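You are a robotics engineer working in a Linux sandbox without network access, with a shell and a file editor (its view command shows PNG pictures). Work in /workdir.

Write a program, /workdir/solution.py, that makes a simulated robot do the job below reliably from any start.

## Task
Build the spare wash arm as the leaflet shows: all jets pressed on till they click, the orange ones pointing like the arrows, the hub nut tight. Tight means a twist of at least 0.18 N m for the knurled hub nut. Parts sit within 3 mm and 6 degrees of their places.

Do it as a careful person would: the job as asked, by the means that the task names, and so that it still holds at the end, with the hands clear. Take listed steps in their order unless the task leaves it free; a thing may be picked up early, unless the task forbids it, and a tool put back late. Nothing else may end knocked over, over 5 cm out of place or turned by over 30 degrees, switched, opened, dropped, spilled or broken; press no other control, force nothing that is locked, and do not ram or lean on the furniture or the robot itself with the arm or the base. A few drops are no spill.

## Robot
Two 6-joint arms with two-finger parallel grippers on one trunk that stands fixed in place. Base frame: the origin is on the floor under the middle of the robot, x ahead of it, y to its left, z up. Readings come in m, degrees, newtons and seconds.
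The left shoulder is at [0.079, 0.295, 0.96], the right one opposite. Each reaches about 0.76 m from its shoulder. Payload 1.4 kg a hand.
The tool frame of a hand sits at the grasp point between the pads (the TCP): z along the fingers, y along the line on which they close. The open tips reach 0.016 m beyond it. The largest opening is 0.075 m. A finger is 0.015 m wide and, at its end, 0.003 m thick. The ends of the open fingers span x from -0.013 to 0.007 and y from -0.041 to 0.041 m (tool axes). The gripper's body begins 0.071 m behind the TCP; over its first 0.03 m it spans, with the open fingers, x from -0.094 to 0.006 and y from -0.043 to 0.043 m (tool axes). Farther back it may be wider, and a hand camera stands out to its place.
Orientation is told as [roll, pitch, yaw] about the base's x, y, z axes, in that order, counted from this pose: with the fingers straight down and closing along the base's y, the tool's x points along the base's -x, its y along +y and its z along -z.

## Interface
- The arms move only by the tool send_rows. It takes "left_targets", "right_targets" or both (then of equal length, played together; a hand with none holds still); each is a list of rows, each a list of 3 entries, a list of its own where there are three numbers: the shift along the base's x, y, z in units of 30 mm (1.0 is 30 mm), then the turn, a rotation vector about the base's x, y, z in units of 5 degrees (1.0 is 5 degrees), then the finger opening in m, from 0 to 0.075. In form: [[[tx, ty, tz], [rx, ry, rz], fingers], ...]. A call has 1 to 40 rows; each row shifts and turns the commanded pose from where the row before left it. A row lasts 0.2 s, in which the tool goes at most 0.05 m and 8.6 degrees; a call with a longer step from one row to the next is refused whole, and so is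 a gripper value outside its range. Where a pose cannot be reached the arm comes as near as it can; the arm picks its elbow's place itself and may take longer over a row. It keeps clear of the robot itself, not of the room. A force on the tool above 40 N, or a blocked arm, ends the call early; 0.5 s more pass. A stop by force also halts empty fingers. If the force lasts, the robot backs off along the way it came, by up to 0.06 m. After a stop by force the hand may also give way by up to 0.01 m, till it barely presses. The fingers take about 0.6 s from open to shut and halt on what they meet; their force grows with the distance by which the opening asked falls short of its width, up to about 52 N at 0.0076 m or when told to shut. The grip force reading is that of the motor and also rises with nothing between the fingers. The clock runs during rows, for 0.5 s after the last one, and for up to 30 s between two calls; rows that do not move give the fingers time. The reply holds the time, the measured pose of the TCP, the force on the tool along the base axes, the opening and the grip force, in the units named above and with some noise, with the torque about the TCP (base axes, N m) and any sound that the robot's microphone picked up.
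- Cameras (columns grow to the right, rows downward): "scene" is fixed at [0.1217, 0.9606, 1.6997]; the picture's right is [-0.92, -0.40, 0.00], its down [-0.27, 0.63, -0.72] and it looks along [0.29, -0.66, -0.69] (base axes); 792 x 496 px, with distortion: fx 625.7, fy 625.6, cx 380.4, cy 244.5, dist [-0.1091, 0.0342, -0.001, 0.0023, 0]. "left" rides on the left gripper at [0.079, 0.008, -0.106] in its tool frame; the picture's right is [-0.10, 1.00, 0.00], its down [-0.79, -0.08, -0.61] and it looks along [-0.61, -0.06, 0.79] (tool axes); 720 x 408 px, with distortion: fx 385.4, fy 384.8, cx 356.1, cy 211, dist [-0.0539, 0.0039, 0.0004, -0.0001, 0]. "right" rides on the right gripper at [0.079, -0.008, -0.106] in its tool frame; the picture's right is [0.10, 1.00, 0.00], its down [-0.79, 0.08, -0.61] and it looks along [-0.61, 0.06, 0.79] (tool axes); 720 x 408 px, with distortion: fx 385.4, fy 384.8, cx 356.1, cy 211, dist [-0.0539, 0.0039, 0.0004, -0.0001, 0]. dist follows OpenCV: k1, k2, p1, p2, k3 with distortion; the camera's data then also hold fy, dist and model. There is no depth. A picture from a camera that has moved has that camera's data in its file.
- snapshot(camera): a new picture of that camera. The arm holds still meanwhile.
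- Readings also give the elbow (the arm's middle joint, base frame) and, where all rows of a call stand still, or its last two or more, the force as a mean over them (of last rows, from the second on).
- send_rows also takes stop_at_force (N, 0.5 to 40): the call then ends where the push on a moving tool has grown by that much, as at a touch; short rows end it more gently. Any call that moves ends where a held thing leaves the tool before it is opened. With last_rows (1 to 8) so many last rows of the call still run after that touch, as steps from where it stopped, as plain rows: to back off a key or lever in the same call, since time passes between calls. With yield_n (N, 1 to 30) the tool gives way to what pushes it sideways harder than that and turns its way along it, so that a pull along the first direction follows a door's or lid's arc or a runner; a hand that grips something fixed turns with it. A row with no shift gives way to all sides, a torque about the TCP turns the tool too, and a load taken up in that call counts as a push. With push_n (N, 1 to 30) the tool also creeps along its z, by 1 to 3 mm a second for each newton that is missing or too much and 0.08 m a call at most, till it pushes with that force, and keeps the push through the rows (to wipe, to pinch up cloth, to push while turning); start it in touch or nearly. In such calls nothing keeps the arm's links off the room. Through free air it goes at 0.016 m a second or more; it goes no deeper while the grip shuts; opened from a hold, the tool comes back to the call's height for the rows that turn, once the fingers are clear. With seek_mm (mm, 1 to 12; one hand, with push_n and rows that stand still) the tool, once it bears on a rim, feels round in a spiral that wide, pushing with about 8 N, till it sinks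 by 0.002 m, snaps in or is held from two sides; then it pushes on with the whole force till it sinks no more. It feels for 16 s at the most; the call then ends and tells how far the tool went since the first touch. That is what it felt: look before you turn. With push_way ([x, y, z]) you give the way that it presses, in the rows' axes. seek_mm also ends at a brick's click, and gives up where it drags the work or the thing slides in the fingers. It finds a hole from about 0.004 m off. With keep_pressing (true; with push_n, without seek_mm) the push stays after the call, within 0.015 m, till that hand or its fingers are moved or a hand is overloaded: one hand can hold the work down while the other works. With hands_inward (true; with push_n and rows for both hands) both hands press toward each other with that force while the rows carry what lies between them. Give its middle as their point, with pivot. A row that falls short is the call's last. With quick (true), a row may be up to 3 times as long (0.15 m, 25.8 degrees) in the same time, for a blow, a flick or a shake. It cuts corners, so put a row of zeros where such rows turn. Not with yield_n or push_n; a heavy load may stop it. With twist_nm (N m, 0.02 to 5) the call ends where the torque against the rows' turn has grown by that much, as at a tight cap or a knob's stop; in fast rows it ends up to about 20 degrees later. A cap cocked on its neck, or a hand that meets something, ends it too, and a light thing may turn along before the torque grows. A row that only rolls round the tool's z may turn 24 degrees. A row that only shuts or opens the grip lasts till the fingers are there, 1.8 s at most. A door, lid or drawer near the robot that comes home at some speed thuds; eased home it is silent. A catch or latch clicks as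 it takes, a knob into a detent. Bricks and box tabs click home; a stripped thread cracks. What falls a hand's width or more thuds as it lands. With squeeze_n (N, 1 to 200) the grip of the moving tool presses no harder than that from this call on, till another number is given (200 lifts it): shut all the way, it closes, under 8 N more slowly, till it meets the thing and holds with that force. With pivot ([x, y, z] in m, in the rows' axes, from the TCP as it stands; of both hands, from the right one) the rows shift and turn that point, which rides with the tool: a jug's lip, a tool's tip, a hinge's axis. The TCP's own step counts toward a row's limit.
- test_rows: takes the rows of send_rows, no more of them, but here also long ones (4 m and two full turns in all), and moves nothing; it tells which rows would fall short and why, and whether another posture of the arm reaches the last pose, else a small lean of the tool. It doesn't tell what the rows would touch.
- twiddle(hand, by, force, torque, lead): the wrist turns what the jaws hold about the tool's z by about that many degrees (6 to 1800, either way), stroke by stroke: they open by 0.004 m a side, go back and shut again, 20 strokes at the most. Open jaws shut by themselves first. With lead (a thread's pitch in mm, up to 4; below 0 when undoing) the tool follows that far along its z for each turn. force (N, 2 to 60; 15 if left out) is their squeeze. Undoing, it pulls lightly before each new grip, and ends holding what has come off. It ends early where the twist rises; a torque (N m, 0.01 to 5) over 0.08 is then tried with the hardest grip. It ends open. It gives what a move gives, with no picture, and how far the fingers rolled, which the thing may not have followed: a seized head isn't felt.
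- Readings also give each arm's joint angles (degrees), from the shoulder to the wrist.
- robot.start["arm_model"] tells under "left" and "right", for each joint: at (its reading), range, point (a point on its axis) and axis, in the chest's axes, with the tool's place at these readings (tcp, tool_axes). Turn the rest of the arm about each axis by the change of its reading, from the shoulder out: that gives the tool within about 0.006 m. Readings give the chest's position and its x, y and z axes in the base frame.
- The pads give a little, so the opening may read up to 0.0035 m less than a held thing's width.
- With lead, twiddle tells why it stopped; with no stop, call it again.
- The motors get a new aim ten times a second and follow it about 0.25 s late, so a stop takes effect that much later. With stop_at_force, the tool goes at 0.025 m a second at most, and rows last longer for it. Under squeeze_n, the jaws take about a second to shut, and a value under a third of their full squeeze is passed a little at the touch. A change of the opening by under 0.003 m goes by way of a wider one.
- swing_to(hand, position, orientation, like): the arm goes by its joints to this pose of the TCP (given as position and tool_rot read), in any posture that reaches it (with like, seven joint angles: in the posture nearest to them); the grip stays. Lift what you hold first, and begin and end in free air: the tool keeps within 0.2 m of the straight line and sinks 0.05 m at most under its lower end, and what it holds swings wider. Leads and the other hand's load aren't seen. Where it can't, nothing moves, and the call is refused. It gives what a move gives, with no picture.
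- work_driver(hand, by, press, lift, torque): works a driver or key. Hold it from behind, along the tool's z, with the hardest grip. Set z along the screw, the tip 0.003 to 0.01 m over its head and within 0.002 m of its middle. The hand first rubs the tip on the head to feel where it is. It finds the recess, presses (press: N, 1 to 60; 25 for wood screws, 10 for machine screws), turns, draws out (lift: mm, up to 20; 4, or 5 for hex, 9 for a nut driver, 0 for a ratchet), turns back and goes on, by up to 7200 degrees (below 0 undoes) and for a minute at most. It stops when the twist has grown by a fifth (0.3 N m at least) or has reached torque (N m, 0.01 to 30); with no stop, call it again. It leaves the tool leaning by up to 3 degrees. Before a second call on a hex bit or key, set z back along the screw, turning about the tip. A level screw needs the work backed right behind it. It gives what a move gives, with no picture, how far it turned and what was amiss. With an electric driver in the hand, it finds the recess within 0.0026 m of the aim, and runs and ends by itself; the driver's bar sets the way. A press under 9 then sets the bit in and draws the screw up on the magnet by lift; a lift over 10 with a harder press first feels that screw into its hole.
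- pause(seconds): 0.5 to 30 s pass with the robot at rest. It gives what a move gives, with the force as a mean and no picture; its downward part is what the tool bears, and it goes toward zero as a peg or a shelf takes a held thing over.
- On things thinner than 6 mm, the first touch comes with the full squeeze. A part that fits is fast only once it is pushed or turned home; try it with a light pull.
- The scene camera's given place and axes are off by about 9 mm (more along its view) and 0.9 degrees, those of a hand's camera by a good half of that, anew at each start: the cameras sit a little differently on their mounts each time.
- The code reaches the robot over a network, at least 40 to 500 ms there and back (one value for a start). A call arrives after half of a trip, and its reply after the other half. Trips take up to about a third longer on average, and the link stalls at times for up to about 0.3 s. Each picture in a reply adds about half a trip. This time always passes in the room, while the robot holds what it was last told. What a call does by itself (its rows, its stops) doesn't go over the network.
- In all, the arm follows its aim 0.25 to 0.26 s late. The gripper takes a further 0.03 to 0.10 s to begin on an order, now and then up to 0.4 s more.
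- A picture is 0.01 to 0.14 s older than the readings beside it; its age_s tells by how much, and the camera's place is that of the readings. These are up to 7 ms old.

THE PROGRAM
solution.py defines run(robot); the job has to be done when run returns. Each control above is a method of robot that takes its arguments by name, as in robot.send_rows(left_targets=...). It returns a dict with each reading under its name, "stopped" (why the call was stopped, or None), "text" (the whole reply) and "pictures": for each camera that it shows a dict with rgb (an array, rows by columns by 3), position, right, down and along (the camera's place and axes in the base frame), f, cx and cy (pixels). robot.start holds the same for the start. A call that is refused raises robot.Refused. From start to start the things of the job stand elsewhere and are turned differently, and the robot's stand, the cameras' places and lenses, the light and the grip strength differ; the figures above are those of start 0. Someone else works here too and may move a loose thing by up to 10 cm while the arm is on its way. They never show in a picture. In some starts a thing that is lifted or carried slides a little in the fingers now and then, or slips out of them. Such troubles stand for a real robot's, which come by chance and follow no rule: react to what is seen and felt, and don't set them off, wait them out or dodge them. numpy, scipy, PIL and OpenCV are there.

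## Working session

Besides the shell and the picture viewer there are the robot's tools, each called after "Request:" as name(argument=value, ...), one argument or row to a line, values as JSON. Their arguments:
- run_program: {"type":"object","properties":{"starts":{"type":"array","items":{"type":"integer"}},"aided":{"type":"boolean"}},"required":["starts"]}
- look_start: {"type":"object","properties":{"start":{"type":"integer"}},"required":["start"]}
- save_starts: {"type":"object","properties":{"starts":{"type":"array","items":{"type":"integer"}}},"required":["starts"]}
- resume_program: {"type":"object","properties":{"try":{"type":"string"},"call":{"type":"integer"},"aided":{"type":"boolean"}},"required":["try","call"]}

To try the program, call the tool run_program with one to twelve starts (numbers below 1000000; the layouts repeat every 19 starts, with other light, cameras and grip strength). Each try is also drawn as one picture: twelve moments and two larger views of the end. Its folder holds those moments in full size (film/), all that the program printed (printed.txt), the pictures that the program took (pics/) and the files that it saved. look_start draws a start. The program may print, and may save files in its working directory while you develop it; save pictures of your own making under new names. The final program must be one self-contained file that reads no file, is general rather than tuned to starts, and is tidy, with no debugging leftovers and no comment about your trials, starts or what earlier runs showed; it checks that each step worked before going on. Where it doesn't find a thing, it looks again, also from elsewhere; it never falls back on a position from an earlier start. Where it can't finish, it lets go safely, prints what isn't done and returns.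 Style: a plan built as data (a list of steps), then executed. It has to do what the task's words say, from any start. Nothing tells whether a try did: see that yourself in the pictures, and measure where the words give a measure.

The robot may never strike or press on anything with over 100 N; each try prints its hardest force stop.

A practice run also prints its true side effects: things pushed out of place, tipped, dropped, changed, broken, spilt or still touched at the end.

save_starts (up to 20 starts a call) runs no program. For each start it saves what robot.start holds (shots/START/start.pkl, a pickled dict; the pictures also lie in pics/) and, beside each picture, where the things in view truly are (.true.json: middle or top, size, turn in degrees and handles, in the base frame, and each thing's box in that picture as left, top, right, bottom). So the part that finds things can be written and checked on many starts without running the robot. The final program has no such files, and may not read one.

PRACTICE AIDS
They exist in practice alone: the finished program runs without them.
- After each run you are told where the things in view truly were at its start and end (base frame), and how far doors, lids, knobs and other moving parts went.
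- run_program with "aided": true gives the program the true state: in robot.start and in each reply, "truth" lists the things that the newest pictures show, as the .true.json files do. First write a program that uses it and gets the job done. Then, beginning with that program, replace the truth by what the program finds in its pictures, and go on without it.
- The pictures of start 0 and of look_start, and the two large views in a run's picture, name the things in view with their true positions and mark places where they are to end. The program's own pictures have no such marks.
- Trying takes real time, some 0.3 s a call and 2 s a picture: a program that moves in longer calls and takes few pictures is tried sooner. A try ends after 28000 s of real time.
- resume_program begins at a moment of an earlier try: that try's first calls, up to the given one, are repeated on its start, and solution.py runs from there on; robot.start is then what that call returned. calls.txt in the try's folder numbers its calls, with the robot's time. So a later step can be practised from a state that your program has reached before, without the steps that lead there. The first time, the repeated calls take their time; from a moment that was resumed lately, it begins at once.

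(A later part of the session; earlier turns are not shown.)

```bash
cd /workdir; ls; ls dev runs; wc -l dev/p*.py
```

```text
dev
pics
runs
shots
solution.py
start0
dev:
__pycache__
data.py
geo.py
kin.py
lib.py
load.py
mont.py
p1_base.py
p2_edges.py
p3_shapes.py
p3_shapes0.py
p4_arm.py
p5_belief.py
p6_hand.py
p7_bench.py
p7a_parts.py
p8_ways.py
survey_collect.py
t1.py
t10.py
t11.py
t12.py
t13.py
t14.py
t15.py
t16.py
t17.py
t18.py
t2.py
t3.py
t4.py
t5.py
t6.py
t7.py
t8.py
t9.py
t9b.py

runs:
002_start0
003_start4
004_start15
004_start4
004_start9
005_start23
005_start4
006_start4
006_start6
007_start30
007_start35
008_start35
009_start100
009_start102
009_start103
009_start105
009_start107
009_start109
009_start95
009_start96
009_start97
009_start98
   87 dev/p1_base.py
  262 dev/p2_edges.py
  135 dev/p3_shapes.py
   42 dev/p3_shapes0.py
   79 dev/p4_arm.py
   94 dev/p5_belief.py
  132 dev/p6_hand.py
   94 dev/p7_bench.py
   93 dev/p7a_parts.py
  119 dev/p8_ways.py
 1137 total
```

```bash
cd /workdir/dev; cat p1_base.py p2_edges.py
```

```text
from collections import namedtuple
from functools import lru_cache, partial

import cv2
import numpy as np

UP = np.array([0.0, 0.0, 1.0])
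DICE = np.random.default_rng(0)


# ---------------------------------------------------------------- poses (4 x 4, metres, radians)

def rot(vector):
    return cv2.Rodrigues(np.asarray(vector, float))[0]


def rot_vector(matrix):
    axis = np.array([matrix[2, 1] - matrix[1, 2], matrix[0, 2] - matrix[2, 0], matrix[1, 0] - matrix[0, 1]]) / 2
    sine, cosine = np.linalg.norm(axis), (np.trace(matrix) - 1) / 2
    if sine < 1e-9:
        return axis if cosine > 0 else cv2.Rodrigues(np.ascontiguousarray(matrix))[0].ravel()
    return axis / sine * np.arctan2(sine, cosine)


def pose(position=(0, 0, 0), matrix=None):
    result = np.eye(4)
    result[:3, 3] = position
    if matrix is not None:
        result[:3, :3] = matrix
    return result


def flat_pose(x, y, z, yaw):
    return pose((x, y, z), rot((0, 0, yaw)))


def inv(frame):
    return pose(-frame[:3, :3].T @ frame[:3, 3], frame[:3, :3].T)


def apply(frame, points):
    return np.asarray(points, float) @ frame[:3, :3].T + frame[:3, 3]


def nudge(step):
    """The pose for six numbers: a shift and a rotation vector."""
    return pose(step[:3], rot(step[3:]))


def gap(a, b):
    """The six numbers with a @ nudge(gap) == b."""
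    between = inv(a) @ b
    return np.r_[between[:3, 3], rot_vector(between[:3, :3])]


def carry_spread(frame):
    """Maps a small step told in the outer axes of a frame to the same step in its own axes."""
    back = inv(frame)
    result = np.zeros((6, 6))
    result[:3, :3] = result[3:, 3:] = back[:3, :3]
    result[:3, 3:] = np.cross(back[:3, 3], back[:3, :3].T).T
    return result


def shifted(frame, shift):
    return pose(frame[:3, 3] + shift, frame[:3, :3])


def yaw_of(frame):
    return np.arctan2(frame[1, 0], frame[0, 0])


def lean_of(frame):
    return np.arccos(np.clip(frame[2, 2], -1, 1))


def wrap(angle):
    return (angle + np.pi) % (2 * np.pi) - np.pi


def unit(vectors):
    return vectors / np.maximum(np.linalg.norm(vectors, axis=-1, keepdims=True), 1e-12)


def spread(shift, turn_degrees):
    """A covariance from standard deviations in metres and degrees (one number, or three, each)."""
    return np.diag(np.r_[np.ones(3) * shift, np.ones(3) * np.radians(turn_degrees)] ** 2)


# ---------------------------------------------------------------- fitting outlines to pictures

# Mixes of red, green and blue that are higher on a thing than on whatever lies around it.
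TONES = {
    "blue": (-0.5, -0.5, 1.0), "orange": (1.0, -0.7, -0.7), "red": (1.0, -1.2, 0.0),
    "yellow": (0.4, 0.6, -1.3), "white": (-0.2, 0.1, 1.0), "black": (0.2, -1.5, 0.8),
    "grey": (0.0, -0.6, 1.2), "green": (-1.0, 0.7, 0.0), "dark": (-0.33, -0.34, -0.33),
}
TONE_NAMES = list(TONES)
TONE_MIX = np.array(list(TONES.values()), np.float32)


def edge(points, outward, tangents, tone, weight=1.0):
    """Outline samples as rows: point, a direction out of the thing, tangent, tone, weight."""
    rows = np.empty((len(points), 11))
    rows[:, :3], rows[:, 3:6], rows[:, 6:9] = points, outward, tangents
    rows[:, 9], rows[:, 10] = TONE_NAMES.index(tone), weight
    return rows


def moved_edges(rows, frame):
    rows = rows.copy()
    rows[:, :3] = apply(frame, rows[:, :3])
    rows[:, 3:6] = rows[:, 3:6] @ frame[:3, :3].T
    rows[:, 6:9] = rows[:, 6:9] @ frame[:3, :3].T
    return rows


def circle(radius, count, x=0.0):
    angles = (np.arange(count) + 0.5) * 2 * np.pi / count
    normals = np.c_[np.cos(angles), np.sin(angles), np.zeros(count)]
    return normals * radius + (x, 0, 0), normals


def polygon(corners, step, margin=0.0):
    """Points and outward normals along the sides of a counter-clockwise polygon."""
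    corners = np.c_[corners, np.zeros(len(corners))]
    points, normals = [], []
    for a, b in zip(corners, np.roll(corners, -1, axis=0)):
        length = np.linalg.norm(b - a)
        count = max(1, int(round((length - 2 * margin) / step)))
        along = margin + (np.arange(count) + 0.5) / count * (length - 2 * margin)
        points.append(a + np.outer(along / length, b - a))
        normals.append(np.tile(np.cross((b - a) / length, UP), (count, 1)))
    return np.vstack(points), np.vstack(normals)


def flat_edges(shape, height, tone, weight=1.0):
    points, normals = shape
    return edge(points + UP * height, normals, np.cross(UP, normals), tone, weight)


def prism_edges(shape, low, high, bevel, eye, tone, foot_weight=1.0):
    """The silhouette of an upright prism with rounded rims, without its upright sides."""
    points, normals = shape
    sight = eye - points - UP * (low + high) / 2
    facing, above = np.sum(sight * normals, axis=1), sight[:, 2]
    outward = unit(normals * np.abs(above)[:, None] - np.outer(facing * np.sign(above), UP))
    rim = np.where(outward[:, 2] > 0, high - bevel, low + bevel)
    weight = np.where(outward[:, 2] > 0, 1.0, foot_weight)
    return edge(points + bevel * (outward - normals) + np.outer(rim, UP), outward, np.cross(UP, normals), tone, weight)


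def flank_edges(radius, low, high, eye, tone, x=0.0, weight=1.0):
    """The two straight sides of an upright cylinder."""
    sight = eye[:2] - (x, 0)
    distance = np.linalg.norm(sight)
    if distance < 1.5 * radius:
        return np.empty((0, 11))
    heights = np.linspace(low, high, max(2, int((high - low) / 0.002)))
    rows = []
    for side in (-1, 1):
        angle = np.arctan2(sight[1], sight[0]) + side * np.arccos(radius / distance)
        normal = np.array([np.cos(angle), np.sin(angle), 0])
        rows.append(edge(normal * radius + (x, 0, 0) + np.outer(heights, UP), normal, UP, tone, weight))
    return np.vstack(rows)


def hidden(points, eye, x, radius, low, high):
    """Which points lie behind an upright cylinder, as seen from the eye."""
    ray = eye - points
    ray[:, 2] = np.where(np.abs(ray[:, 2]) < 1e-9, 1e-9, ray[:, 2])
    ends = np.sort(np.c_[low - points[:, 2], high - points[:, 2]] / ray[:, 2:], axis=1)
    first, last = np.maximum(ends[:, 0], 0), np.minimum(ends[:, 1], 1)
    start = points[:, :2] - (x, 0)
    nearest = np.clip(-np.sum(start * ray[:, :2], axis=1) / (np.sum(ray[:, :2] ** 2, axis=1) + 1e-12), first, last)
    return (last > first) & (np.linalg.norm(start + nearest[:, None] * ray[:, :2], axis=1) < radius)


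class Picture:
    """A picture with its lens. Points are told in the camera's axes: right, down, along."""

    def __init__(self, data):
        self.rgb = np.asarray(data["rgb"], np.float32)
        self.size = np.array(self.rgb.shape[1::-1])
        self.focal = np.array([data["f"], data.get("fy", data["f"])], float)
        self.centre = np.array([data["cx"], data["cy"]], float)
        self.dist = np.array(data.get("dist", np.zeros(5)), float)
        axes = np.array([data["right"], data["down"], data["along"]], float).T
        self.told = pose(data["position"], rot(rot_vector(axes)))
        self.camera = self.told
        self.clear = np.ones(self.rgb.shape[:2], np.uint8)
        self.smooth = cv2.GaussianBlur(self.rgb, (0, 0), 0.6)

    def project(self, points):
        x, y = (points[:, :2] / np.maximum(points[:, 2:], 1e-3)).T
        k1, k2, p1, p2 = self.dist[:4]
        r2 = np.minimum(x * x + y * y, 2.0)
        gain = 1 + k1 * r2 + k2 * r2 * r2
        bent = np.c_[x * gain + 2 * p1 * x * y + p2 * (r2 + 2 * x * x), y * gain + p1 * (r2 + 2 * y * y) + 2 * p2 * x * y]
        return np.clip(bent * self.focal + self.centre, -4000, 4000)

    def rays(self, pixels):
        lens = np.array([[self.focal[0], 0, self.centre[0]], [0, self.focal[1], self.centre[1]], [0, 0, 1]])
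        flat = cv2.undistortPoints(np.asarray(pixels, float).reshape(-1, 1, 2), lens, self.dist).reshape(-1, 2)
        return np.c_[flat, np.ones(len(flat))]

    def shows(self, pixels, border=3):
        inside = np.all((pixels >= border) & (pixels <= self.size - 1 - border), axis=1)
        column, row = np.clip(np.rint(pixels), 0, self.size - 1).astype(int).T
        return inside & (self.clear[row, column] > 0)

    def cover(self, points, margin=3):
        """Leaves out what lies behind the hull of these points."""
        hull = cv2.convexHull(np.rint(self.project(points)).astype(np.int32))
        cv2.fillConvexPoly(self.clear, hull, 0)
        cv2.polylines(self.clear, [hull], True, 0, 2 * margin + 1)

    def colours(self, pixels):
        pixels = np.asarray(pixels, np.float32)
        flat = pixels.reshape(len(pixels), -1, 2)
        found = cv2.remap(self.smooth, flat[..., 0], flat[..., 1], cv2.INTER_LINEAR, borderMode=cv2.BORDER_REPLICATE)
        return found.reshape(pixels.shape[:-1] + (3,))

    def outline(self, model, place, everything=False):
        """A model's samples at a place (in the camera's axes), with their pixels and outward normals."""
        rows = model(inv(place)[:3, 3])
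        seen = moved_edges(rows, place)
        pixels = self.project(seen[:, :3])
        along = self.project(seen[:, :3] + 1e-4 * seen[:, 6:9]) - pixels
        normals = unit(along[:, ::-1] * (1, -1))
        normals *= np.sign(np.sum(normals * (self.project(seen[:, :3] + 1e-4 * seen[:, 3:6]) - pixels), axis=1))[:, None]
        keep = (seen[:, 2] > 0.03) & (everything | self.shows(pixels))
        return rows[keep], pixels[keep], normals[keep]

    def steps(self, rows, pixels, normals, reach):
        """How steeply each sample's tone falls along its normal, every half pixel."""
        offsets = np.arange(-2 * reach - 2, 2 * reach + 3) / 2
        line = pixels[:, None] + offsets[None, :, None] * normals[:, None]
        beside = normals[:, None, ::-1] * (1, -1)
        colours = sum(self.colours(line + k * beside) for k in (-1, 0, 1)) / 3
        tone = np.einsum("nkc,nc->nk", colours, TONE_MIX[rows[:, 9].astype(int)])
        return offsets[1:-1], tone[:, :-2] - tone[:, 2:]

    def find_edges(self, rows, pixels, normals, reach):
        """For each sample the offset of the likeliest edge near it, and that edge's steepness."""
        offsets, steep = self.steps(rows, pixels, normals, reach)
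        middle = steep[:, 1:-1]
        peaks = (middle >= steep[:, :-2]) & (middle > steep[:, 2:]) & (middle > 2)
        liking = np.where(peaks, np.sqrt(np.abs(middle)) * np.exp(-0.7 * (offsets[1:-1] / reach) ** 2), 0)
        best, each = liking.argmax(axis=1) + 1, np.arange(len(rows))
        a, b, c = (steep[each, best + k] for k in (-1, 0, 1))
        fine = np.clip(0.25 * (a - c) / np.minimum(a - 2 * b + c, -1e-6), -0.25, 0.25)
        return offsets[best] + fine, np.where(peaks.any(axis=1), b, 0)

    def pixel_slopes(self, rows, normals, place):
        """How far each sample moves along its normal for a small step of the model."""
        seen = apply(place, rows[:, :3])
        base = self.project(seen)
        slope = np.stack([np.sum((self.project(seen + 1e-5 * axis) - base) * normals, axis=1) / 1e-5
                          for axis in place[:3, :3].T], axis=1)
        return np.c_[slope, np.cross(rows[:, :3], slope)]


# A model's place in the camera's axes; how firmly the picture tells it and which way the picture still tugs at it;
# the share of its outline that was found, how much outline was in view, and how far it is from where it was expected.
Fit = namedtuple("Fit", "place information tug support count strain", defaults=(None, None, 0.0, 0, 0.0))


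def fit_outline(picture, model, place, expected, covariance, reaches=(6, 4, 3, 2, 2)):
    """Draws a model onto the picture's edges, held to the expected place by its covariance."""
    stiffness = np.linalg.inv(covariance)
    for reach in reaches:
        rows, pixels, normals = picture.outline(model, place)
        if len(rows) < 8:
            return Fit(place)
        offsets, steep = picture.find_edges(rows, pixels, normals, reach)
        slopes = picture.pixel_slopes(rows, normals, place)
        trust = rows[:, 10] * np.clip(steep / 12, 0, 1)
        pull, step = gap(expected, place), np.zeros(6)
        for scale in (0.8, 0.5, 0.35, 0.3):
            weights = trust / (1 + ((offsets - slopes @ step) / (scale * reach)) ** 2) ** 2
            information = slopes.T @ (slopes * weights[:, None])
            step = np.linalg.solve(information + stiffness, slopes.T @ (weights * offsets) - stiffness @ pull)
        place = place @ nudge(step)
    misses, pull = offsets - slopes @ step, gap(expected, place)
    support = np.average(np.clip(steep / 6, 0, 1) * np.exp(-misses ** 2 / 1.5), weights=rows[:, 10])
    return Fit(place, information, slopes.T @ (weights * misses), support, len(rows), np.sqrt(pull @ stiffness @ pull))


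def slide_outline(picture, model, places, reach, shrink=2):
    """Slides each place's outline over the picture; gives the best match of each, best first."""
    outlines = [picture.outline(model, place, everything=True) for place in places]
    every = np.vstack([pixels for _, pixels, _ in outlines] + [np.empty((0, 2))])
    low = np.clip(every.min(axis=0, initial=4000) - reach - 4, 0, picture.size).astype(int)
    size = (np.clip(every.max(axis=0, initial=-4000) + reach + 4, 0, picture.size).astype(int) - low) // shrink
    if size.min() < 4:
        return []
    window = np.s_[low[1]:low[1] + shrink * size[1], low[0]:low[0] + shrink * size[0]]
    small = cv2.resize(picture.smooth[window], tuple(size), interpolation=cv2.INTER_AREA)
    clear = picture.clear[window][::shrink, ::shrink]
    span, found = int(np.ceil(reach / shrink)), []

    @lru_cache(maxsize=None)
    def gradient(tone):
        across, down = (-cv2.Sobel(small @ TONE_MIX[tone], cv2.CV_32F, *order) / 8 for order in ((1, 0), (0, 1)))
        length = np.hypot(across, down) + 1e-6
        return across / length, down / length, clear * length ** 2 / (length ** 2 + 30)

    @lru_cache(maxsize=None)
    def response(tone, sector):
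        across, down, strength = gradient(tone)
        agree = np.clip(across * np.cos(sector * np.pi / 8) + down * np.sin(sector * np.pi / 8), 0, 1) ** 6 * strength
        return np.pad(cv2.GaussianBlur(agree.astype(np.float32), (0, 0), 0.8), 2 * span + 1)

    for place, (rows, pixels, normals) in zip(places, outlines):
        cells = np.rint((pixels - low + 0.5) / shrink - 0.5).astype(int) + span + 1
        keep = np.flatnonzero(np.all((cells >= 0) & (cells <= size + 2 * span), axis=1))
        if len(keep) < 8:
            continue
        stride = len(keep) // 260 + 1
        sectors = np.rint(np.arctan2(normals[:, 1], normals[:, 0]) * 8 / np.pi).astype(int) % 16
        total = np.zeros((2 * span + 1,) * 2, np.float32)
        for i in keep[::stride]:
            column, row = cells[i]
            total += rows[i, 10] * response(int(rows[i, 9]), int(sectors[i]))[row:row + 2 * span + 1, column:column + 2 * span + 1]
        _, score, _, best = cv2.minMaxLoc(total)
        middle = np.median(np.clip(pixels[keep], 0, picture.size), axis=0)
        was, now = unit(picture.rays([middle, middle + (np.array(best) - span) * shrink]))
        found.append((score * stride / rows[:, 10].sum() ** 0.5, pose(matrix=rot(np.cross(was, now))) @ place, place))
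    return [item[1:] for item in sorted(found, key=lambda item: -item[0])]


def seek_outline(picture, model, expected, covariance):
    """The best fit of a model that may lie well off its expected place."""
    rows, pixels, normals = picture.outline(model, expected, everything=True)
    if len(rows) < 8:
        return Fit(expected)
    slopes = picture.pixel_slopes(rows, normals, expected)
    doubt = np.sqrt(np.percentile(np.sum(slopes @ covariance * slopes, axis=1), 70))
    starts = [expected]
    if doubt > 2.5:
        steps = DICE.multivariate_normal(np.zeros(6), covariance, int(min(3 * doubt - 7, 150)))
        guesses = [expected] + [expected @ nudge(step) for step in steps]
        slid = slide_outline(picture, model, guesses, min(3 * doubt, 90), 2 if doubt < 15 else 3)
        starts += [place for place, _ in slid[:1 + int(min(doubt / 6, 4))]]
    fits = [fit_outline(picture, model, start, expected, covariance) for start in starts]
    if doubt > 4 and max(fit.support for fit in fits) < 0.9:
        fits += [fit_outline(picture, model, fit.place, expected, covariance, (14, 10, 7, 5, 3, 2, 2)) for fit in fits]
    return max(fits, key=lambda fit: fit.support ** 2 * fit.count / (1 + (fit.strain / 4) ** 4))
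```

```bash
cd /workdir/dev; cat p3_shapes.py p4_arm.py
```

```text
# ---------------------------------------------------------------- the things and their outlines

# Each kind of loose part: outer radius, height, radius of its bore, rounding of its rims, tone.
Kind = namedtuple("Kind", "name radius height bore bevel tone")
ROUND_JET = Kind("round jet", 0.0095, 0.016, 0.0, 0.0012, "blue")
DRIVE_JET = Kind("drive jet", 0.0095, 0.016, 0.0, 0.0012, "orange")
SLIP_RING = Kind("slip ring", 0.020, 0.008, 0.0125, 0.0005, "white")
COLLAR = Kind("bearing collar", 0.026, 0.012, 0.0125, 0.0005, "black")
SEAL = Kind("hub seal", 0.0185, 0.008, 0.0125, 0.0015, "red")
NUT = Kind("hub nut", 0.0206, 0.016, 0.0125, 0.0005, "yellow")
JET_DOT, JET_SOCKET = 0.0022, 0.0055
NOZZLE_LOW, NOZZLE_HIGH = np.array([0.006, -0.0045, 0.008]), np.array([0.0205, 0.0045, 0.015])

# The wash arm's own axes: x along it, z up, the origin under its hub.
DECK, PEG_TOP, HUB_TOP = 0.016, 0.024, 0.060
PEG_RADIUS, HUB_RADIUS = 0.005, 0.012
INNER_PEGS, OUTER_PEGS, ARROW_X = (-0.118, -0.065, 0.065, 0.118), (-0.175, 0.175), 0.149
WASH_CORNERS = np.array([(0.2, -0.015), (0.2, 0.015), (0, 0.033), (-0.2, 0.015), (-0.2, -0.015), (0, -0.033)])
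ARROW = np.array([(3.0, -11.2), (3.0, 1.7), (7.5, 1.7), (0, 12.1), (-7.5, 1.7), (-3.0, 1.7), (-3.0, -11.2)]) / 1000

# The board's own axes: x along it, the origin in the middle of its top.
BOARD_HALF, BOARD_THICKNESS = np.array([0.28, 0.18]), 0.008
BOARD_CORNERS = BOARD_HALF * [(1, -1), (1, 1), (-1, 1), (-1, -1)]
TABLE_HEIGHT = 0.75  # a common one; the pictures tell the true height

# A finger in the tool's axes, y counted outward from its pad: its outer front edge, its pad's rim, its back and its root.
FINGER_OUTER = np.array([(5.4, 3.1, 16), (6.6, 7.3, -12.8), (6.6, 18.6, -40), (7, 25, -58)]) / 1000
FINGER_PAD = np.array([(5.4, 0.4, 16), (-6, 0.4, 16), (-20, 0.4, 0), (-37, 0.4, -28), (-58, 0.4, -58)]) / 1000
FINGER_BACK = np.array([(-6, 3.1, 16), (-20, 5.5, 0), (-37, 13, -28), (-58, 25, -58)]) / 1000
FINGER_ROOT = np.array([(x, y, z) for x in (9, -60) for y in (-45, 27) for z in (-59, -75)]) / 1000
TIP, WIDEST = 0.016, 0.075

WASH_OUTLINE = polygon(WASH_CORNERS, 0.004, margin=0.008)
BOARD_OUTLINE = polygon(BOARD_CORNERS, 0.008, margin=0.004)
NOZZLE_OUTLINE = polygon([(NOZZLE_LOW[0], NOZZLE_LOW[1]), (NOZZLE_HIGH[0], NOZZLE_LOW[1]),
                          (NOZZLE_HIGH[0], NOZZLE_HIGH[1]), (NOZZLE_LOW[0], NOZZLE_HIGH[1])], 0.001, margin=0.0007)


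def finger_points(points, side, opening):
    return points * (1, side, 1) + (0, side * opening / 2, 0)


def finger_edges(opening):
    rows = []
    for side in (-1, 1):
        outer, pad = finger_points(FINGER_OUTER, side, opening), finger_points(FINGER_PAD, side, opening)
        lines = [(a, b, (0, side, 0)) for a, b in zip(outer[:2], outer[1:3])]
        lines += [(a, b, (0, -side, 0)) for a, b in zip(pad[:3], pad[1:4])]
        for a, b, outward in lines:
            share = np.linspace(0, 1, int(np.linalg.norm(b - a) / 0.0018) + 2)[1:-1]
            rows.append(edge(a + np.outer(share, b - a), outward, unit(b - a), "dark"))
        rows.append(edge(pad[0] + np.outer((0.4, 0.5, 0.6), outer[0] - pad[0]), UP, (0, 1, 0), "dark", 3))
    return np.vstack(rows)


def finger_hulls(opening):
    """Groups of points whose hulls cover the fingers."""
    tip = np.vstack([FINGER_OUTER[:2], FINGER_PAD[:3], FINGER_BACK[:2]])
    shank = np.vstack([FINGER_OUTER[1:], FINGER_PAD[2:], FINGER_BACK[1:]])
    return [finger_points(points, side, opening) for side in (-1, 1) for points in (tip, shank, FINGER_ROOT)]


def crosses_nozzle(points, eye):
    ray = eye - points
    ends = (np.array([NOZZLE_LOW - 0.0006, NOZZLE_HIGH + 0.0006])[:, None] - points) / np.where(np.abs(ray) < 1e-9, 1e-9, ray)
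    return ends.min(axis=0).max(axis=1) < ends.max(axis=0).min(axis=1)


def nozzle_edges(eye):
    rows = [prism_edges(NOZZLE_OUTLINE, NOZZLE_LOW[2], NOZZLE_HIGH[2], 0.0007, eye, "orange")]
    for side in (-1, 1):
        corner = np.array([NOZZLE_HIGH[0], side * NOZZLE_HIGH[1], 0])
        if (eye[0] > corner[0]) != (side * eye[1] > NOZZLE_HIGH[1]):
            heights = np.linspace(NOZZLE_LOW[2] + 0.001, NOZZLE_HIGH[2] - 0.001, 5)
            rows.append(edge(corner - (0.0003, side * 0.0003, 0) + np.outer(heights, UP), (1, side, 0), UP, "orange"))
    rows = np.vstack(rows)
    behind = rows[:, :3] + 0.05 * unit(rows[:, :3] - eye)
    return rows[~hidden(behind, eye, 0, DRIVE_JET.radius + 0.0006, -0.0006, DRIVE_JET.height + 0.0006)]


def bore_edges(kind, eye):
    """The rims of a ring's bore, as far as they stand against what is seen through it."""
    points, normals = circle(kind.bore, 40)
    rows = prism_edges((points, -normals), 0, kind.height, kind.bevel / 2, eye, kind.tone)
    ray = eye - rows[:, :3]
    other_end = np.where(rows[:, 2] > kind.height / 2, 0, kind.height)
    crossing = rows[:, :2] + ray[:, :2] * ((other_end - rows[:, 2]) / np.where(ray[:, 2] == 0, 1e-9, ray[:, 2]))[:, None]
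    rows[(rows[:, 2] > kind.height / 2) != (eye[2] > 0), 10] = 0.3
    return rows[np.linalg.norm(crossing, axis=1) < kind.bore - 0.0005]


def part_edges(kind, eye):
    """A part's outline in its own axes: z up, the origin in the middle of its foot, a nozzle along x."""
    shape = circle(kind.radius, 64 if kind.bore else 44)
    rows = np.vstack([prism_edges(shape, 0, kind.height, kind.bevel, eye, kind.tone),
                      flank_edges(kind.radius, 0.002, kind.height - 0.002, eye, kind.tone)])
    if kind.bore:
        return np.vstack([rows, bore_edges(kind, eye)])
    if kind is DRIVE_JET:
        rows = np.vstack([rows[~crosses_nozzle(rows[:, :3], eye)], nozzle_edges(eye)])
    rise = unit(eye - UP * kind.height / 2)[2]
    if rise > 0.3 and kind is ROUND_JET:
        rows = np.vstack([rows, flat_edges(circle(JET_DOT, 12), kind.height, "dark")])
    if rise < -0.3:
        rows = np.vstack([rows, flat_edges(circle(JET_SOCKET, 16), 0, "dark")])
    return rows


def board_edges(eye):
    return prism_edges(BOARD_OUTLINE, -BOARD_THICKNESS, 0, 0.0005, eye, "green")


def arrow_heading(x, sense):
    """The way that the arrow near x points, as a yaw in the wash arm's axes."""
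    return -np.sign(x) * sense * np.pi / 2


def wash_edges(eye, sense, mounted):
    """The wash arm's outline with the parts on it, given as (kind, pose in the wash arm's axes)."""
    rows = [prism_edges(WASH_OUTLINE, 0, DECK, 0.003, eye, "grey", 0.3), flat_edges(circle(0.0078, 28), HUB_TOP, "dark")]
    rows += [flat_edges(circle(0.0017, 10, x), PEG_TOP, "dark") for x in INNER_PEGS + OUTER_PEGS]
    for x in (-ARROW_X, ARROW_X):
        arrow = flat_edges(polygon(ARROW, 0.002, margin=0.0008), DECK, "orange")
        rows.append(moved_edges(arrow, flat_pose(x, 0, 0, arrow_heading(x, sense) - np.pi / 2)))
    rows += [moved_edges(part_edges(kind, apply(inv(seat), eye)), seat) for kind, seat in mounted if not kind.bore]
    rows = np.vstack(rows)
    blockers = [(0, HUB_RADIUS, DECK, HUB_TOP)] + [(x, PEG_RADIUS, DECK, PEG_TOP) for x in INNER_PEGS + OUTER_PEGS]
    blockers += [(seat[0, 3], kind.radius, seat[2, 3], seat[2, 3] + kind.height) for kind, seat in mounted]
    lifted = rows[:, :3] + 0.001 * unit(eye - rows[:, :3])
    for x, radius, low, high in blockers:
        keep = ~hidden(lifted, eye, x, radius - 0.0004, low + 0.0004, high - 0.0004)
        rows, lifted = rows[keep], lifted[keep]
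    return rows


# ---------------------------------------------------------------- the arm's geometry

FINGERS_DOWN = np.diag([-1.0, 1.0, -1.0])
LEAST_FOLD = np.radians(24)  # an elbow straighter than this follows its command badly


def turns(axis, angles):
    """Rotations about one axis, one for each angle."""
    cross = np.cross(np.eye(3), axis)
    angles = np.asarray(angles, float)[..., None, None]
    return np.eye(3) + np.sin(angles) * cross + (1 - np.cos(angles)) * (cross @ cross)


def tool_axes(yaw, tilt):
    """Fingers down, leaned forward about their closing line by tilt, then turned by yaw."""
    return turns(UP, yaw) @ turns((0, -1, 0), tilt) @ FINGERS_DOWN


def read_pose(reply, side):
    roll, pitch, yaw = np.radians(reply[side + "_tool_rot"])
    return pose(reply[side + "_position"], rot((0, 0, yaw)) @ rot((0, pitch, 0)) @ rot((roll, 0, 0)) @ FINGERS_DOWN)


def angle_about(axis, start, end):
    return np.arctan2(np.cross(start, end) @ axis, np.sum(start * end, axis=-1) - (start @ axis) * (end @ axis))


class Linkage:
    """An arm that swivels, bends at three parallel joints, and has a crossed pair of joints at its wrist."""

    def __init__(self, start, side):
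        model = start["arm_model"][side]
        chest = np.array(start["chest position"])
        real = [i for i, axis in enumerate(model["axis"]) if any(axis)]
        self.rest, self.limits = np.radians(model["at"])[real], np.radians(model["range"])[real]
        self.axes, self.points = unit(np.array(model["axis"], float)[real]), np.array(model["point"])[real] + chest
        self.tool = pose(np.array(model["tcp"]) + chest, cv2.Rodrigues(cv2.Rodrigues(np.array(model["tool_axes"]).T)[0])[0])
        self.foot, self.outward = self.points[0], np.cross(self.axes[1], UP)
        self.wrist = self.points[5] + self.axes[5] * ((self.points[4] - self.points[5]) @ self.axes[5])
        in_plane = (np.vstack([self.points[1:4], self.wrist]) - self.foot) @ (self.outward + 1j * UP)
        self.shoulder, (self.upper, self.lower, self.hand) = in_plane[0], np.diff(in_plane)
        self.limits[2, 0] = self.rest[2] + np.angle(self.lower / self.upper) + LEAST_FOLD

    def forward(self, joints):
        """The tool's pose, and for each joint the tool's step (in its own axes) per radian."""
        chain, twists = np.eye(4), []
        for axis, point, angle in zip(self.axes, self.points, joints - self.rest):
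            now = chain[:3, :3] @ axis
            twists.append(np.r_[np.cross(apply(chain, point), now), now])
            turn = rot(axis * angle)
            chain = chain @ pose(point - turn @ point, turn)
        tool = chain @ self.tool
        return tool, carry_spread(tool) @ np.array(twists).T

    def inverse(self, tools):
        """The joints for any number of tool poses; beyond the reach the elbow comes out bent the wrong way."""
        axes = self.axes
        wrist = tools[..., :3, :3] @ apply(inv(self.tool), self.wrist) + tools[..., :3, 3] - self.foot
        swivel = angle_about(UP, self.outward, wrist)
        whole = turns(UP, -swivel) @ tools[..., :3, :3] @ self.tool[:3, :3].T
        bend = angle_about(axes[1], axes[5], whole @ axes[5])
        whole = turns(axes[1], -bend) @ whole
        sway = angle_about(axes[4], axes[5], whole @ axes[5])
        roll = angle_about(axes[5], axes[4], turns(axes[4], -sway) @ whole @ axes[4])
        span = np.hypot(wrist[..., 0], wrist[..., 1]) + 1j * wrist[..., 2] - self.hand * np.exp(-1j * bend) - self.shoulder
        upper, lower = abs(self.upper), abs(self.lower)
        cosine = (np.abs(span) ** 2 - upper ** 2 - lower ** 2) / (2 * upper * lower)
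        fold = np.arccos(np.clip(cosine, -1, 1)) - np.maximum(cosine - 1, 0)
        first = wrap(np.angle(self.upper) - np.angle(span) + np.angle(upper + lower * np.exp(-1j * fold)))
        second = fold + np.angle(self.lower / self.upper)
        joints = self.rest + np.stack([swivel * axes[0, 2], first, second, bend - first - second, sway, roll], axis=-1)
        joints[..., 5] = wrap(joints[..., 5])
        return joints

    def room(self, joints):
        """How far each posture is from the nearest limit."""
        return np.minimum(joints - self.limits[:, 0], self.limits[:, 1] - joints).min(axis=-1)
```

```bash
cd /workdir/dev; cat p5_belief.py p6_hand.py p7_bench.py
```

```text
# ---------------------------------------------------------------- where the hands, the board and the wash arm truly are

class Belief:
    """A Kalman filter over the errors of both arms' readings and the places of the board and the wash arm.

    An arm's numbers: joint offsets, backlash, sag under its weight, joint errors that fade as it moves on,
    and a last small step of the tool.
    """

    SLOTS = {"left": np.arange(0, 27), "right": np.arange(27, 54), "board": np.arange(54, 58), "wash": np.array([58, 59, 56, 60])}
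    ARM_GUESS = np.radians([0] * 6 + [-0.17, -0.04, 0, 0, -0.08, -0.04] + [-0.5, 0, -0.4] + [0] * 12)
    ARM_DOUBT = np.r_[np.radians([1.8] * 6 + [0.07] * 6 + [0.4] * 3 + [0.07] * 6), [0.001] * 3, np.radians([0.3] * 3)]
    FADING, BACKLASH, PIXEL_TRUST = np.arange(15, 21), np.radians(0.17), 0.1

    def __init__(self, linkages):
        self.linkages = linkages
        self.mean = np.r_[self.ARM_GUESS, self.ARM_GUESS, np.zeros(7)]
        self.covariance = np.diag(np.r_[self.ARM_DOUBT, self.ARM_DOUBT, np.zeros(7)] ** 2)
        self.joints = {side: linkage.rest for side, linkage in linkages.items()}
        self.play = {side: np.zeros(6) for side in linkages}

    def moved(self, side, joints):
        change = joints - self.joints[side]
        self.joints[side], self.play[side] = joints, np.clip(self.play[side] + change / self.BACKLASH, -1, 1)
        kept, slots = np.exp(-np.abs(change).max() / np.radians(10)), self.SLOTS[side][self.FADING]
        self.mean[slots] *= kept
        self.covariance[slots] *= kept
        self.covariance[:, slots] *= kept
        self.covariance[slots, slots] += (1 - kept ** 2) * self.ARM_DOUBT[self.FADING] ** 2

    def joint_errors(self, side, joints, play):
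        """The matrix that turns an arm's numbers into its joints' errors."""
        tool, twists = self.linkages[side].forward(joints)
        levers = tool[2, :3] @ twists[:3] / 0.3
        return np.hstack([np.eye(6), np.diag(play), np.diag(levers)[:, 1:4], np.eye(6)])

    def tool(self, side, mean=None):
        """The tool's true pose, and its step for a change of each number."""
        numbers = (self.mean if mean is None else mean)[self.SLOTS[side]]
        errors = self.joint_errors(side, self.joints[side], self.play[side])
        tool, twists = self.linkages[side].forward(self.joints[side] + errors @ numbers[:21])
        slopes = np.zeros((6, len(self.mean)))
        slopes[:, self.SLOTS[side]] = np.hstack([twists @ errors, np.eye(6)])
        return tool @ nudge(numbers[21:]), slopes

    def true_joints(self, side, tools):
        return self.linkages[side].inverse(tools @ inv(nudge(self.mean[self.SLOTS[side][21:]])))

    def tool_at(self, side, true_joints):
        return self.linkages[side].forward(true_joints)[0] @ nudge(self.mean[self.SLOTS[side][21:]])

    def offsets(self, side):
        """How far the joints truly stand beyond their readings, about."""
        return self.joint_errors(side, self.joints[side], np.zeros(6)) @ self.mean[self.SLOTS[side][:21]]

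    def readings_for(self, side, tools):
        """The joint readings along a path of true tool poses that starts where the arm stands."""
        numbers, before, play, path = self.mean[self.SLOTS[side][:21]], self.joints[side], self.play[side], []
        for true in self.true_joints(side, np.array(tools)):
            joints = true - self.joint_errors(side, true, play) @ numbers
            play = np.clip(play + (joints - before) / (2 * self.BACKLASH), -1, 1)
            before = true - self.joint_errors(side, joints, play) @ numbers
            path.append(before)

    def thing(self, name, mean=None):
        """The pose of the board or the wash arm, and its step for a change of each number."""
        place = flat_pose(*(self.mean if mean is None else mean)[self.SLOTS[name]])
        slopes = np.zeros((6, len(self.mean)))
        slopes[:3, self.SLOTS[name][:3]], slopes[5, self.SLOTS[name][3]] = place[:3, :3].T, 1
        return place, slopes

    def put(self, name, x, y, yaw):
        self.mean[self.SLOTS[name][[0, 1, 3]]] = x, y, yaw

    def loosen(self, name, shift, turn_degrees, height=0.0):
        slots = self.SLOTS[name]
        self.covariance[slots, slots] += np.array([shift, shift, height, np.radians(turn_degrees)]) ** 2

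    def expect(self, side, mount, name, mean=None):
        """Where a hand's camera should see a thing, and that place's step for a change of each number."""
        (tool, tool_slopes), (thing, thing_slopes) = self.tool(side, mean), self.thing(name, mean)
        return inv(tool @ mount) @ thing, thing_slopes - carry_spread(inv(tool) @ thing) @ tool_slopes

    def learn(self, side, mount, name, fit):
        information, mean = self.PIXEL_TRUST * fit.information, self.mean
        for _ in range(3):
            place, slopes = self.expect(side, mount, name, mean)
            gain = self.covariance @ slopes.T @ np.linalg.inv(np.eye(6) + information @ slopes @ self.covariance @ slopes.T)
            mean = self.mean + gain @ (information @ (gap(place, fit.place) + slopes @ (mean - self.mean)) + self.PIXEL_TRUST * fit.tug)
        covariance = self.covariance - gain @ information @ slopes @ self.covariance
        self.mean, self.covariance = mean, (covariance + covariance.T) / 2


# ---------------------------------------------------------------- moving a hand and looking with it

class Trouble(Exception):
    """A step did not work this time."""


def between(start, end, shares):
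    """Poses along the straight way from one pose to another."""
    turn = rot_vector(start[:3, :3].T @ end[:3, :3])
    return [pose(start[:3, 3] + share * (end[:3, 3] - start[:3, 3]), start[:3, :3] @ rot(share * turn)) for share in shares]


def row_count(start, end, stride, degrees=6.0):
    step = gap(start, end)
    return int(max(np.linalg.norm(step[:3]) / stride, np.degrees(np.linalg.norm(step[3:])) / degrees)) + 1


class Hand:
    """One arm. Its joints stay behind their command by their friction, so each is led by that much."""

    SLACK = np.radians([0.25, 0.82, 0.41, 0.36, 0.36, 0.36])
    SCATTER = np.radians([0.12, 0.18, 0.24, 0.2, 0.13, 0.15])
    LEAST_STEP = np.radians(0.25)

    def __init__(self, robot, side, belief):
        self.robot, self.side, self.belief, self.linkage = robot, side, belief, belief.linkages[side]
        self.sign = 1 if side == "left" else -1
        self.aim, self.opening, self.sounds = self.linkage.tool, WIDEST, ""
        self.told_mount = inv(self.linkage.tool) @ Picture(robot.start["pictures"][side]).told
        self.mount, self.load = self.told_mount, None
        self.take(robot.start)

    @property
    def joints(self):
        return self.belief.joints[self.side]

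    @property
    def tool(self):
        return self.belief.tool(self.side)[0]

    def room(self, tools):
        return self.linkage.room(self.belief.true_joints(self.side, tools) - self.belief.offsets(self.side))

    def take(self, reply):
        self.reply, self.width = reply, reply[self.side + "_grip_width"]
        self.belief.moved(self.side, self.linkage.inverse(read_pose(reply, self.side)))
        self.sounds += reply["text"]
        return reply

    def send(self, aims, **options):
        """Plays commanded poses as rows; tells whether they ran to their end."""
        rows = []
        for aim in aims:
            count = row_count(self.aim, aim, 0.048, 8.3)
            shift, turn = aim[:3, 3] - self.aim[:3, 3], np.degrees(rot_vector(aim[:3, :3] @ self.aim[:3, :3].T))
            rows += [[(shift / 0.03 / count).tolist(), (turn / 5 / count).tolist(), float(self.opening)]] * count
            self.aim = aim
        for first in range(0, len(rows), 40):
            reply = self.take(self.robot.send_rows(**{self.side + "_targets": rows[first:first + 40]}, **options))
            if reply["stopped"] or "short by" in reply["text"]:
                self.aim = read_pose(reply, self.side)
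                return False
        return True

    def lead(self, path, **options):
        """Takes the joints through these readings, and corrects the remembered command by where they come to rest."""
        aims, at = [], self.joints
        for joints in path:
            way = np.sign(joints - at) * (np.abs(joints - at) > np.radians(0.04))
            if not aims:
                aims.append(at + self.SLACK * way)
            aims.append(joints + self.SLACK * way)
            at = np.where(way == 0, at, joints)
        if not self.send([self.linkage.forward(aim)[0] for aim in aims + aims[-1:]], **options):
            return False
        miss = (path[-1] - self.joints) * np.abs(way)
        share = np.clip(np.abs(miss).max() / np.radians(2), 0.3, 1)
        self.aim = self.linkage.forward(aims[-1] - share * miss)[0]
        return True

    def follow(self, tools, **options):
        return self.lead(self.belief.readings_for(self.side, tools), **options)

    def line(self, goal, stride=0.012, **options):
        start = self.tool
        count = row_count(start, goal, stride, 4.0) + 1
        return self.follow(between(start, goal, np.arange(1, count + 1) / count), **options)

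    def trim(self, goal, tolerance, point=(0, 0, 0), weights=(1, 1, 0.6, 0.03, 0.03, 0.03), tries=6):
        """Brings a point of the tool to its goal, moving only the joints that gain more than they scatter."""
        choices = [np.flatnonzero([choice >> j & 1 for j in range(6)]) for choice in range(1, 64)]
        for _ in range(tries):
            tool = self.tool
            scale = np.diag(weights) @ np.kron(np.eye(2), tool[:3, :3]) @ carry_spread(pose(point))
            error, slopes = scale @ gap(tool, goal), scale @ self.linkage.forward(self.joints)[1]
            if np.linalg.norm(error) < tolerance:
                return True
            options = []
            for moving in choices:
                some = slopes[:, moving]
                step = np.linalg.solve(some.T @ some + 2e-4 * np.eye(len(moving)), some.T @ error)
                step = np.sign(step) * np.maximum(np.abs(step), self.LEAST_STEP)
                options.append((np.sum((error - some @ step) ** 2) + np.sum((some * self.SCATTER[moving]) ** 2), moving, step))
            _, moving, step = min(options, key=lambda option: option[0])
            joints = self.joints.copy()
            joints[moving] += step - np.sign(step) * np.radians(0.08)
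            self.lead([joints])
        return False

    def grip(self, opening, **options):
        self.opening = opening
        return self.send([self.aim] * 2, **options)

    def picture(self):
        """A new picture, with the fingers left out."""
        picture = Picture(self.robot.snapshot(camera=self.side)["pictures"][self.side])
        self.belief.moved(self.side, self.linkage.inverse(picture.told @ inv(self.told_mount)))
        for hull in finger_hulls(self.width):
            picture.cover(apply(inv(self.mount), hull))
        picture.camera = self.tool @ self.mount
        return picture

    def find_fingers(self, picture):
        """Measures where the camera truly sits on the hand, by the outline of the fingers."""
        expected = inv(self.told_mount)
        carry = carry_spread(expected)
        clear, picture.clear = picture.clear, np.ones_like(picture.clear)
        fit = seek_outline(picture, lambda eye: finger_edges(self.width), expected, carry @ spread(0.005, 0.35) @ carry.T)
        picture.clear = clear
        return fit


# ---------------------------------------------------------------- finding the board and the wash arm

def top_view(picture, plane, xs, ys):
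    """The colours on a grid in a plane, where they are in view, and each cell's place."""
    points = apply(plane, np.stack(np.meshgrid(xs, ys, 0, indexing="ij"), axis=-1)[:, :, 0])
    seen = apply(inv(picture.camera), points.reshape(-1, 3))
    pixels = picture.project(seen)
    shown = picture.shows(pixels) & (seen[:, 2] > 0.05)
    return picture.colours(pixels.reshape(points.shape[:2] + (2,))), shown.reshape(points.shape[:2]), points


def match_shape(likeness, points, corners):
    """The place and yaw at which a flat shape covers the most of a top view's likeness."""
    cell = points[1, 0, 0] - points[0, 0, 0]
    half, found = int(np.linalg.norm(corners, axis=1).max() / cell) + 1, []
    for yaw in np.radians(np.arange(-180, 0, 3)):
        shape = np.zeros((2 * half + 1,) * 2, np.float32)
        turned = corners @ rot((0, 0, yaw))[:2, :2].T / cell + half
        cv2.fillConvexPoly(shape, np.rint(turned[:, ::-1]).astype(np.int32), 1)
        cover = cv2.filter2D(likeness.astype(np.float32), -1, shape, borderType=cv2.BORDER_CONSTANT) / shape.sum()
        _, score, _, (column, row) = cv2.minMaxLoc(cover)
        found.append((score, *points[row, column, :2], yaw))
    return max(found)


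class Bench:
    """What is known of the things on the table."""

    def __init__(self, robot):
        self.belief = Belief({side: Linkage(robot.start, side) for side in ("left", "right")})
        self.hands = [Hand(robot, side, self.belief) for side in ("left", "right")]
        self.belief.mean[Belief.SLOTS["board"][2]] = TABLE_HEIGHT
        self.belief.loosen("board", 0, 0, height=0.02)
        self.found, self.sense, self.mounted, self.loose = set(), 1, [], []

    @property
    def board(self):
        return self.belief.thing("board")[0]

    @property
    def wash(self):
        return self.belief.thing("wash")[0]

    def model(self, name):
        return board_edges if name == "board" else partial(wash_edges, sense=self.sense, mounted=self.mounted)

    def fit(self, hand, picture, name):
        expected, slopes = self.belief.expect(hand.side, hand.mount, name)
        return seek_outline(picture, self.model(name), expected, slopes @ self.belief.covariance @ slopes.T + spread(0.0003, 0.05))

    def accept(self, hand, picture, name, fit):
        self.belief.learn(hand.side, hand.mount, name, fit)
        picture.camera = hand.tool @ hand.mount

    def search(self, hand, picture, name):
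        """Looks all over a picture for the board or the wash arm."""
        plane = pose(UP * (self.board[2, 3] + (DECK / 2 if name == "wash" else 0)))
        colours, shown, points = top_view(picture, plane, np.arange(0.15, 1.0, 0.005), np.arange(-0.65, 0.65, 0.005))
        red, green, blue = np.moveaxis(colours + 4, -1, 0)
        greenness = 2 * green / (red + blue)
        if name == "board":
            likeness, corners = np.where((greenness > 1.12) & (green > red), 1, -0.4), BOARD_CORNERS
        else:
            on_board = np.all(np.abs(apply(inv(self.board), points)[..., :2]) < BOARD_HALF, axis=-1)
            likeness, corners = np.where((greenness < 1.12) & (blue > 0.8 * red), on_board, -1), WASH_CORNERS
        score, *place = match_shape(likeness * shown, points, corners)
        kept = self.belief.mean.copy(), self.belief.covariance.copy()
        self.belief.put(name, *place)
        self.belief.loosen(name, 0.02, 3)
        fit = self.fit(hand, picture, name)
        if score > 0.15 and fit.support > 0.75 and fit.count > 90:
            self.accept(hand, picture, name, fit)
            self.found.add(name)
        else:
            self.belief.mean, self.belief.covariance = kept
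        return fit

    def look(self, hand):
        """Takes a picture and learns from the board and the wash arm in it."""
        picture = hand.picture()
        picture.fits = {}
        for name in ("board", "wash"):
            if name in self.found:
                fit = self.fit(hand, picture, name)
                if fit.support > 0.7 and fit.count > 25:
                    self.accept(hand, picture, name, fit)
            elif name == "board" or "board" in self.found:
                fit = self.search(hand, picture, name)
            else:
                continue
            picture.fits[name] = fit
        return picture
```

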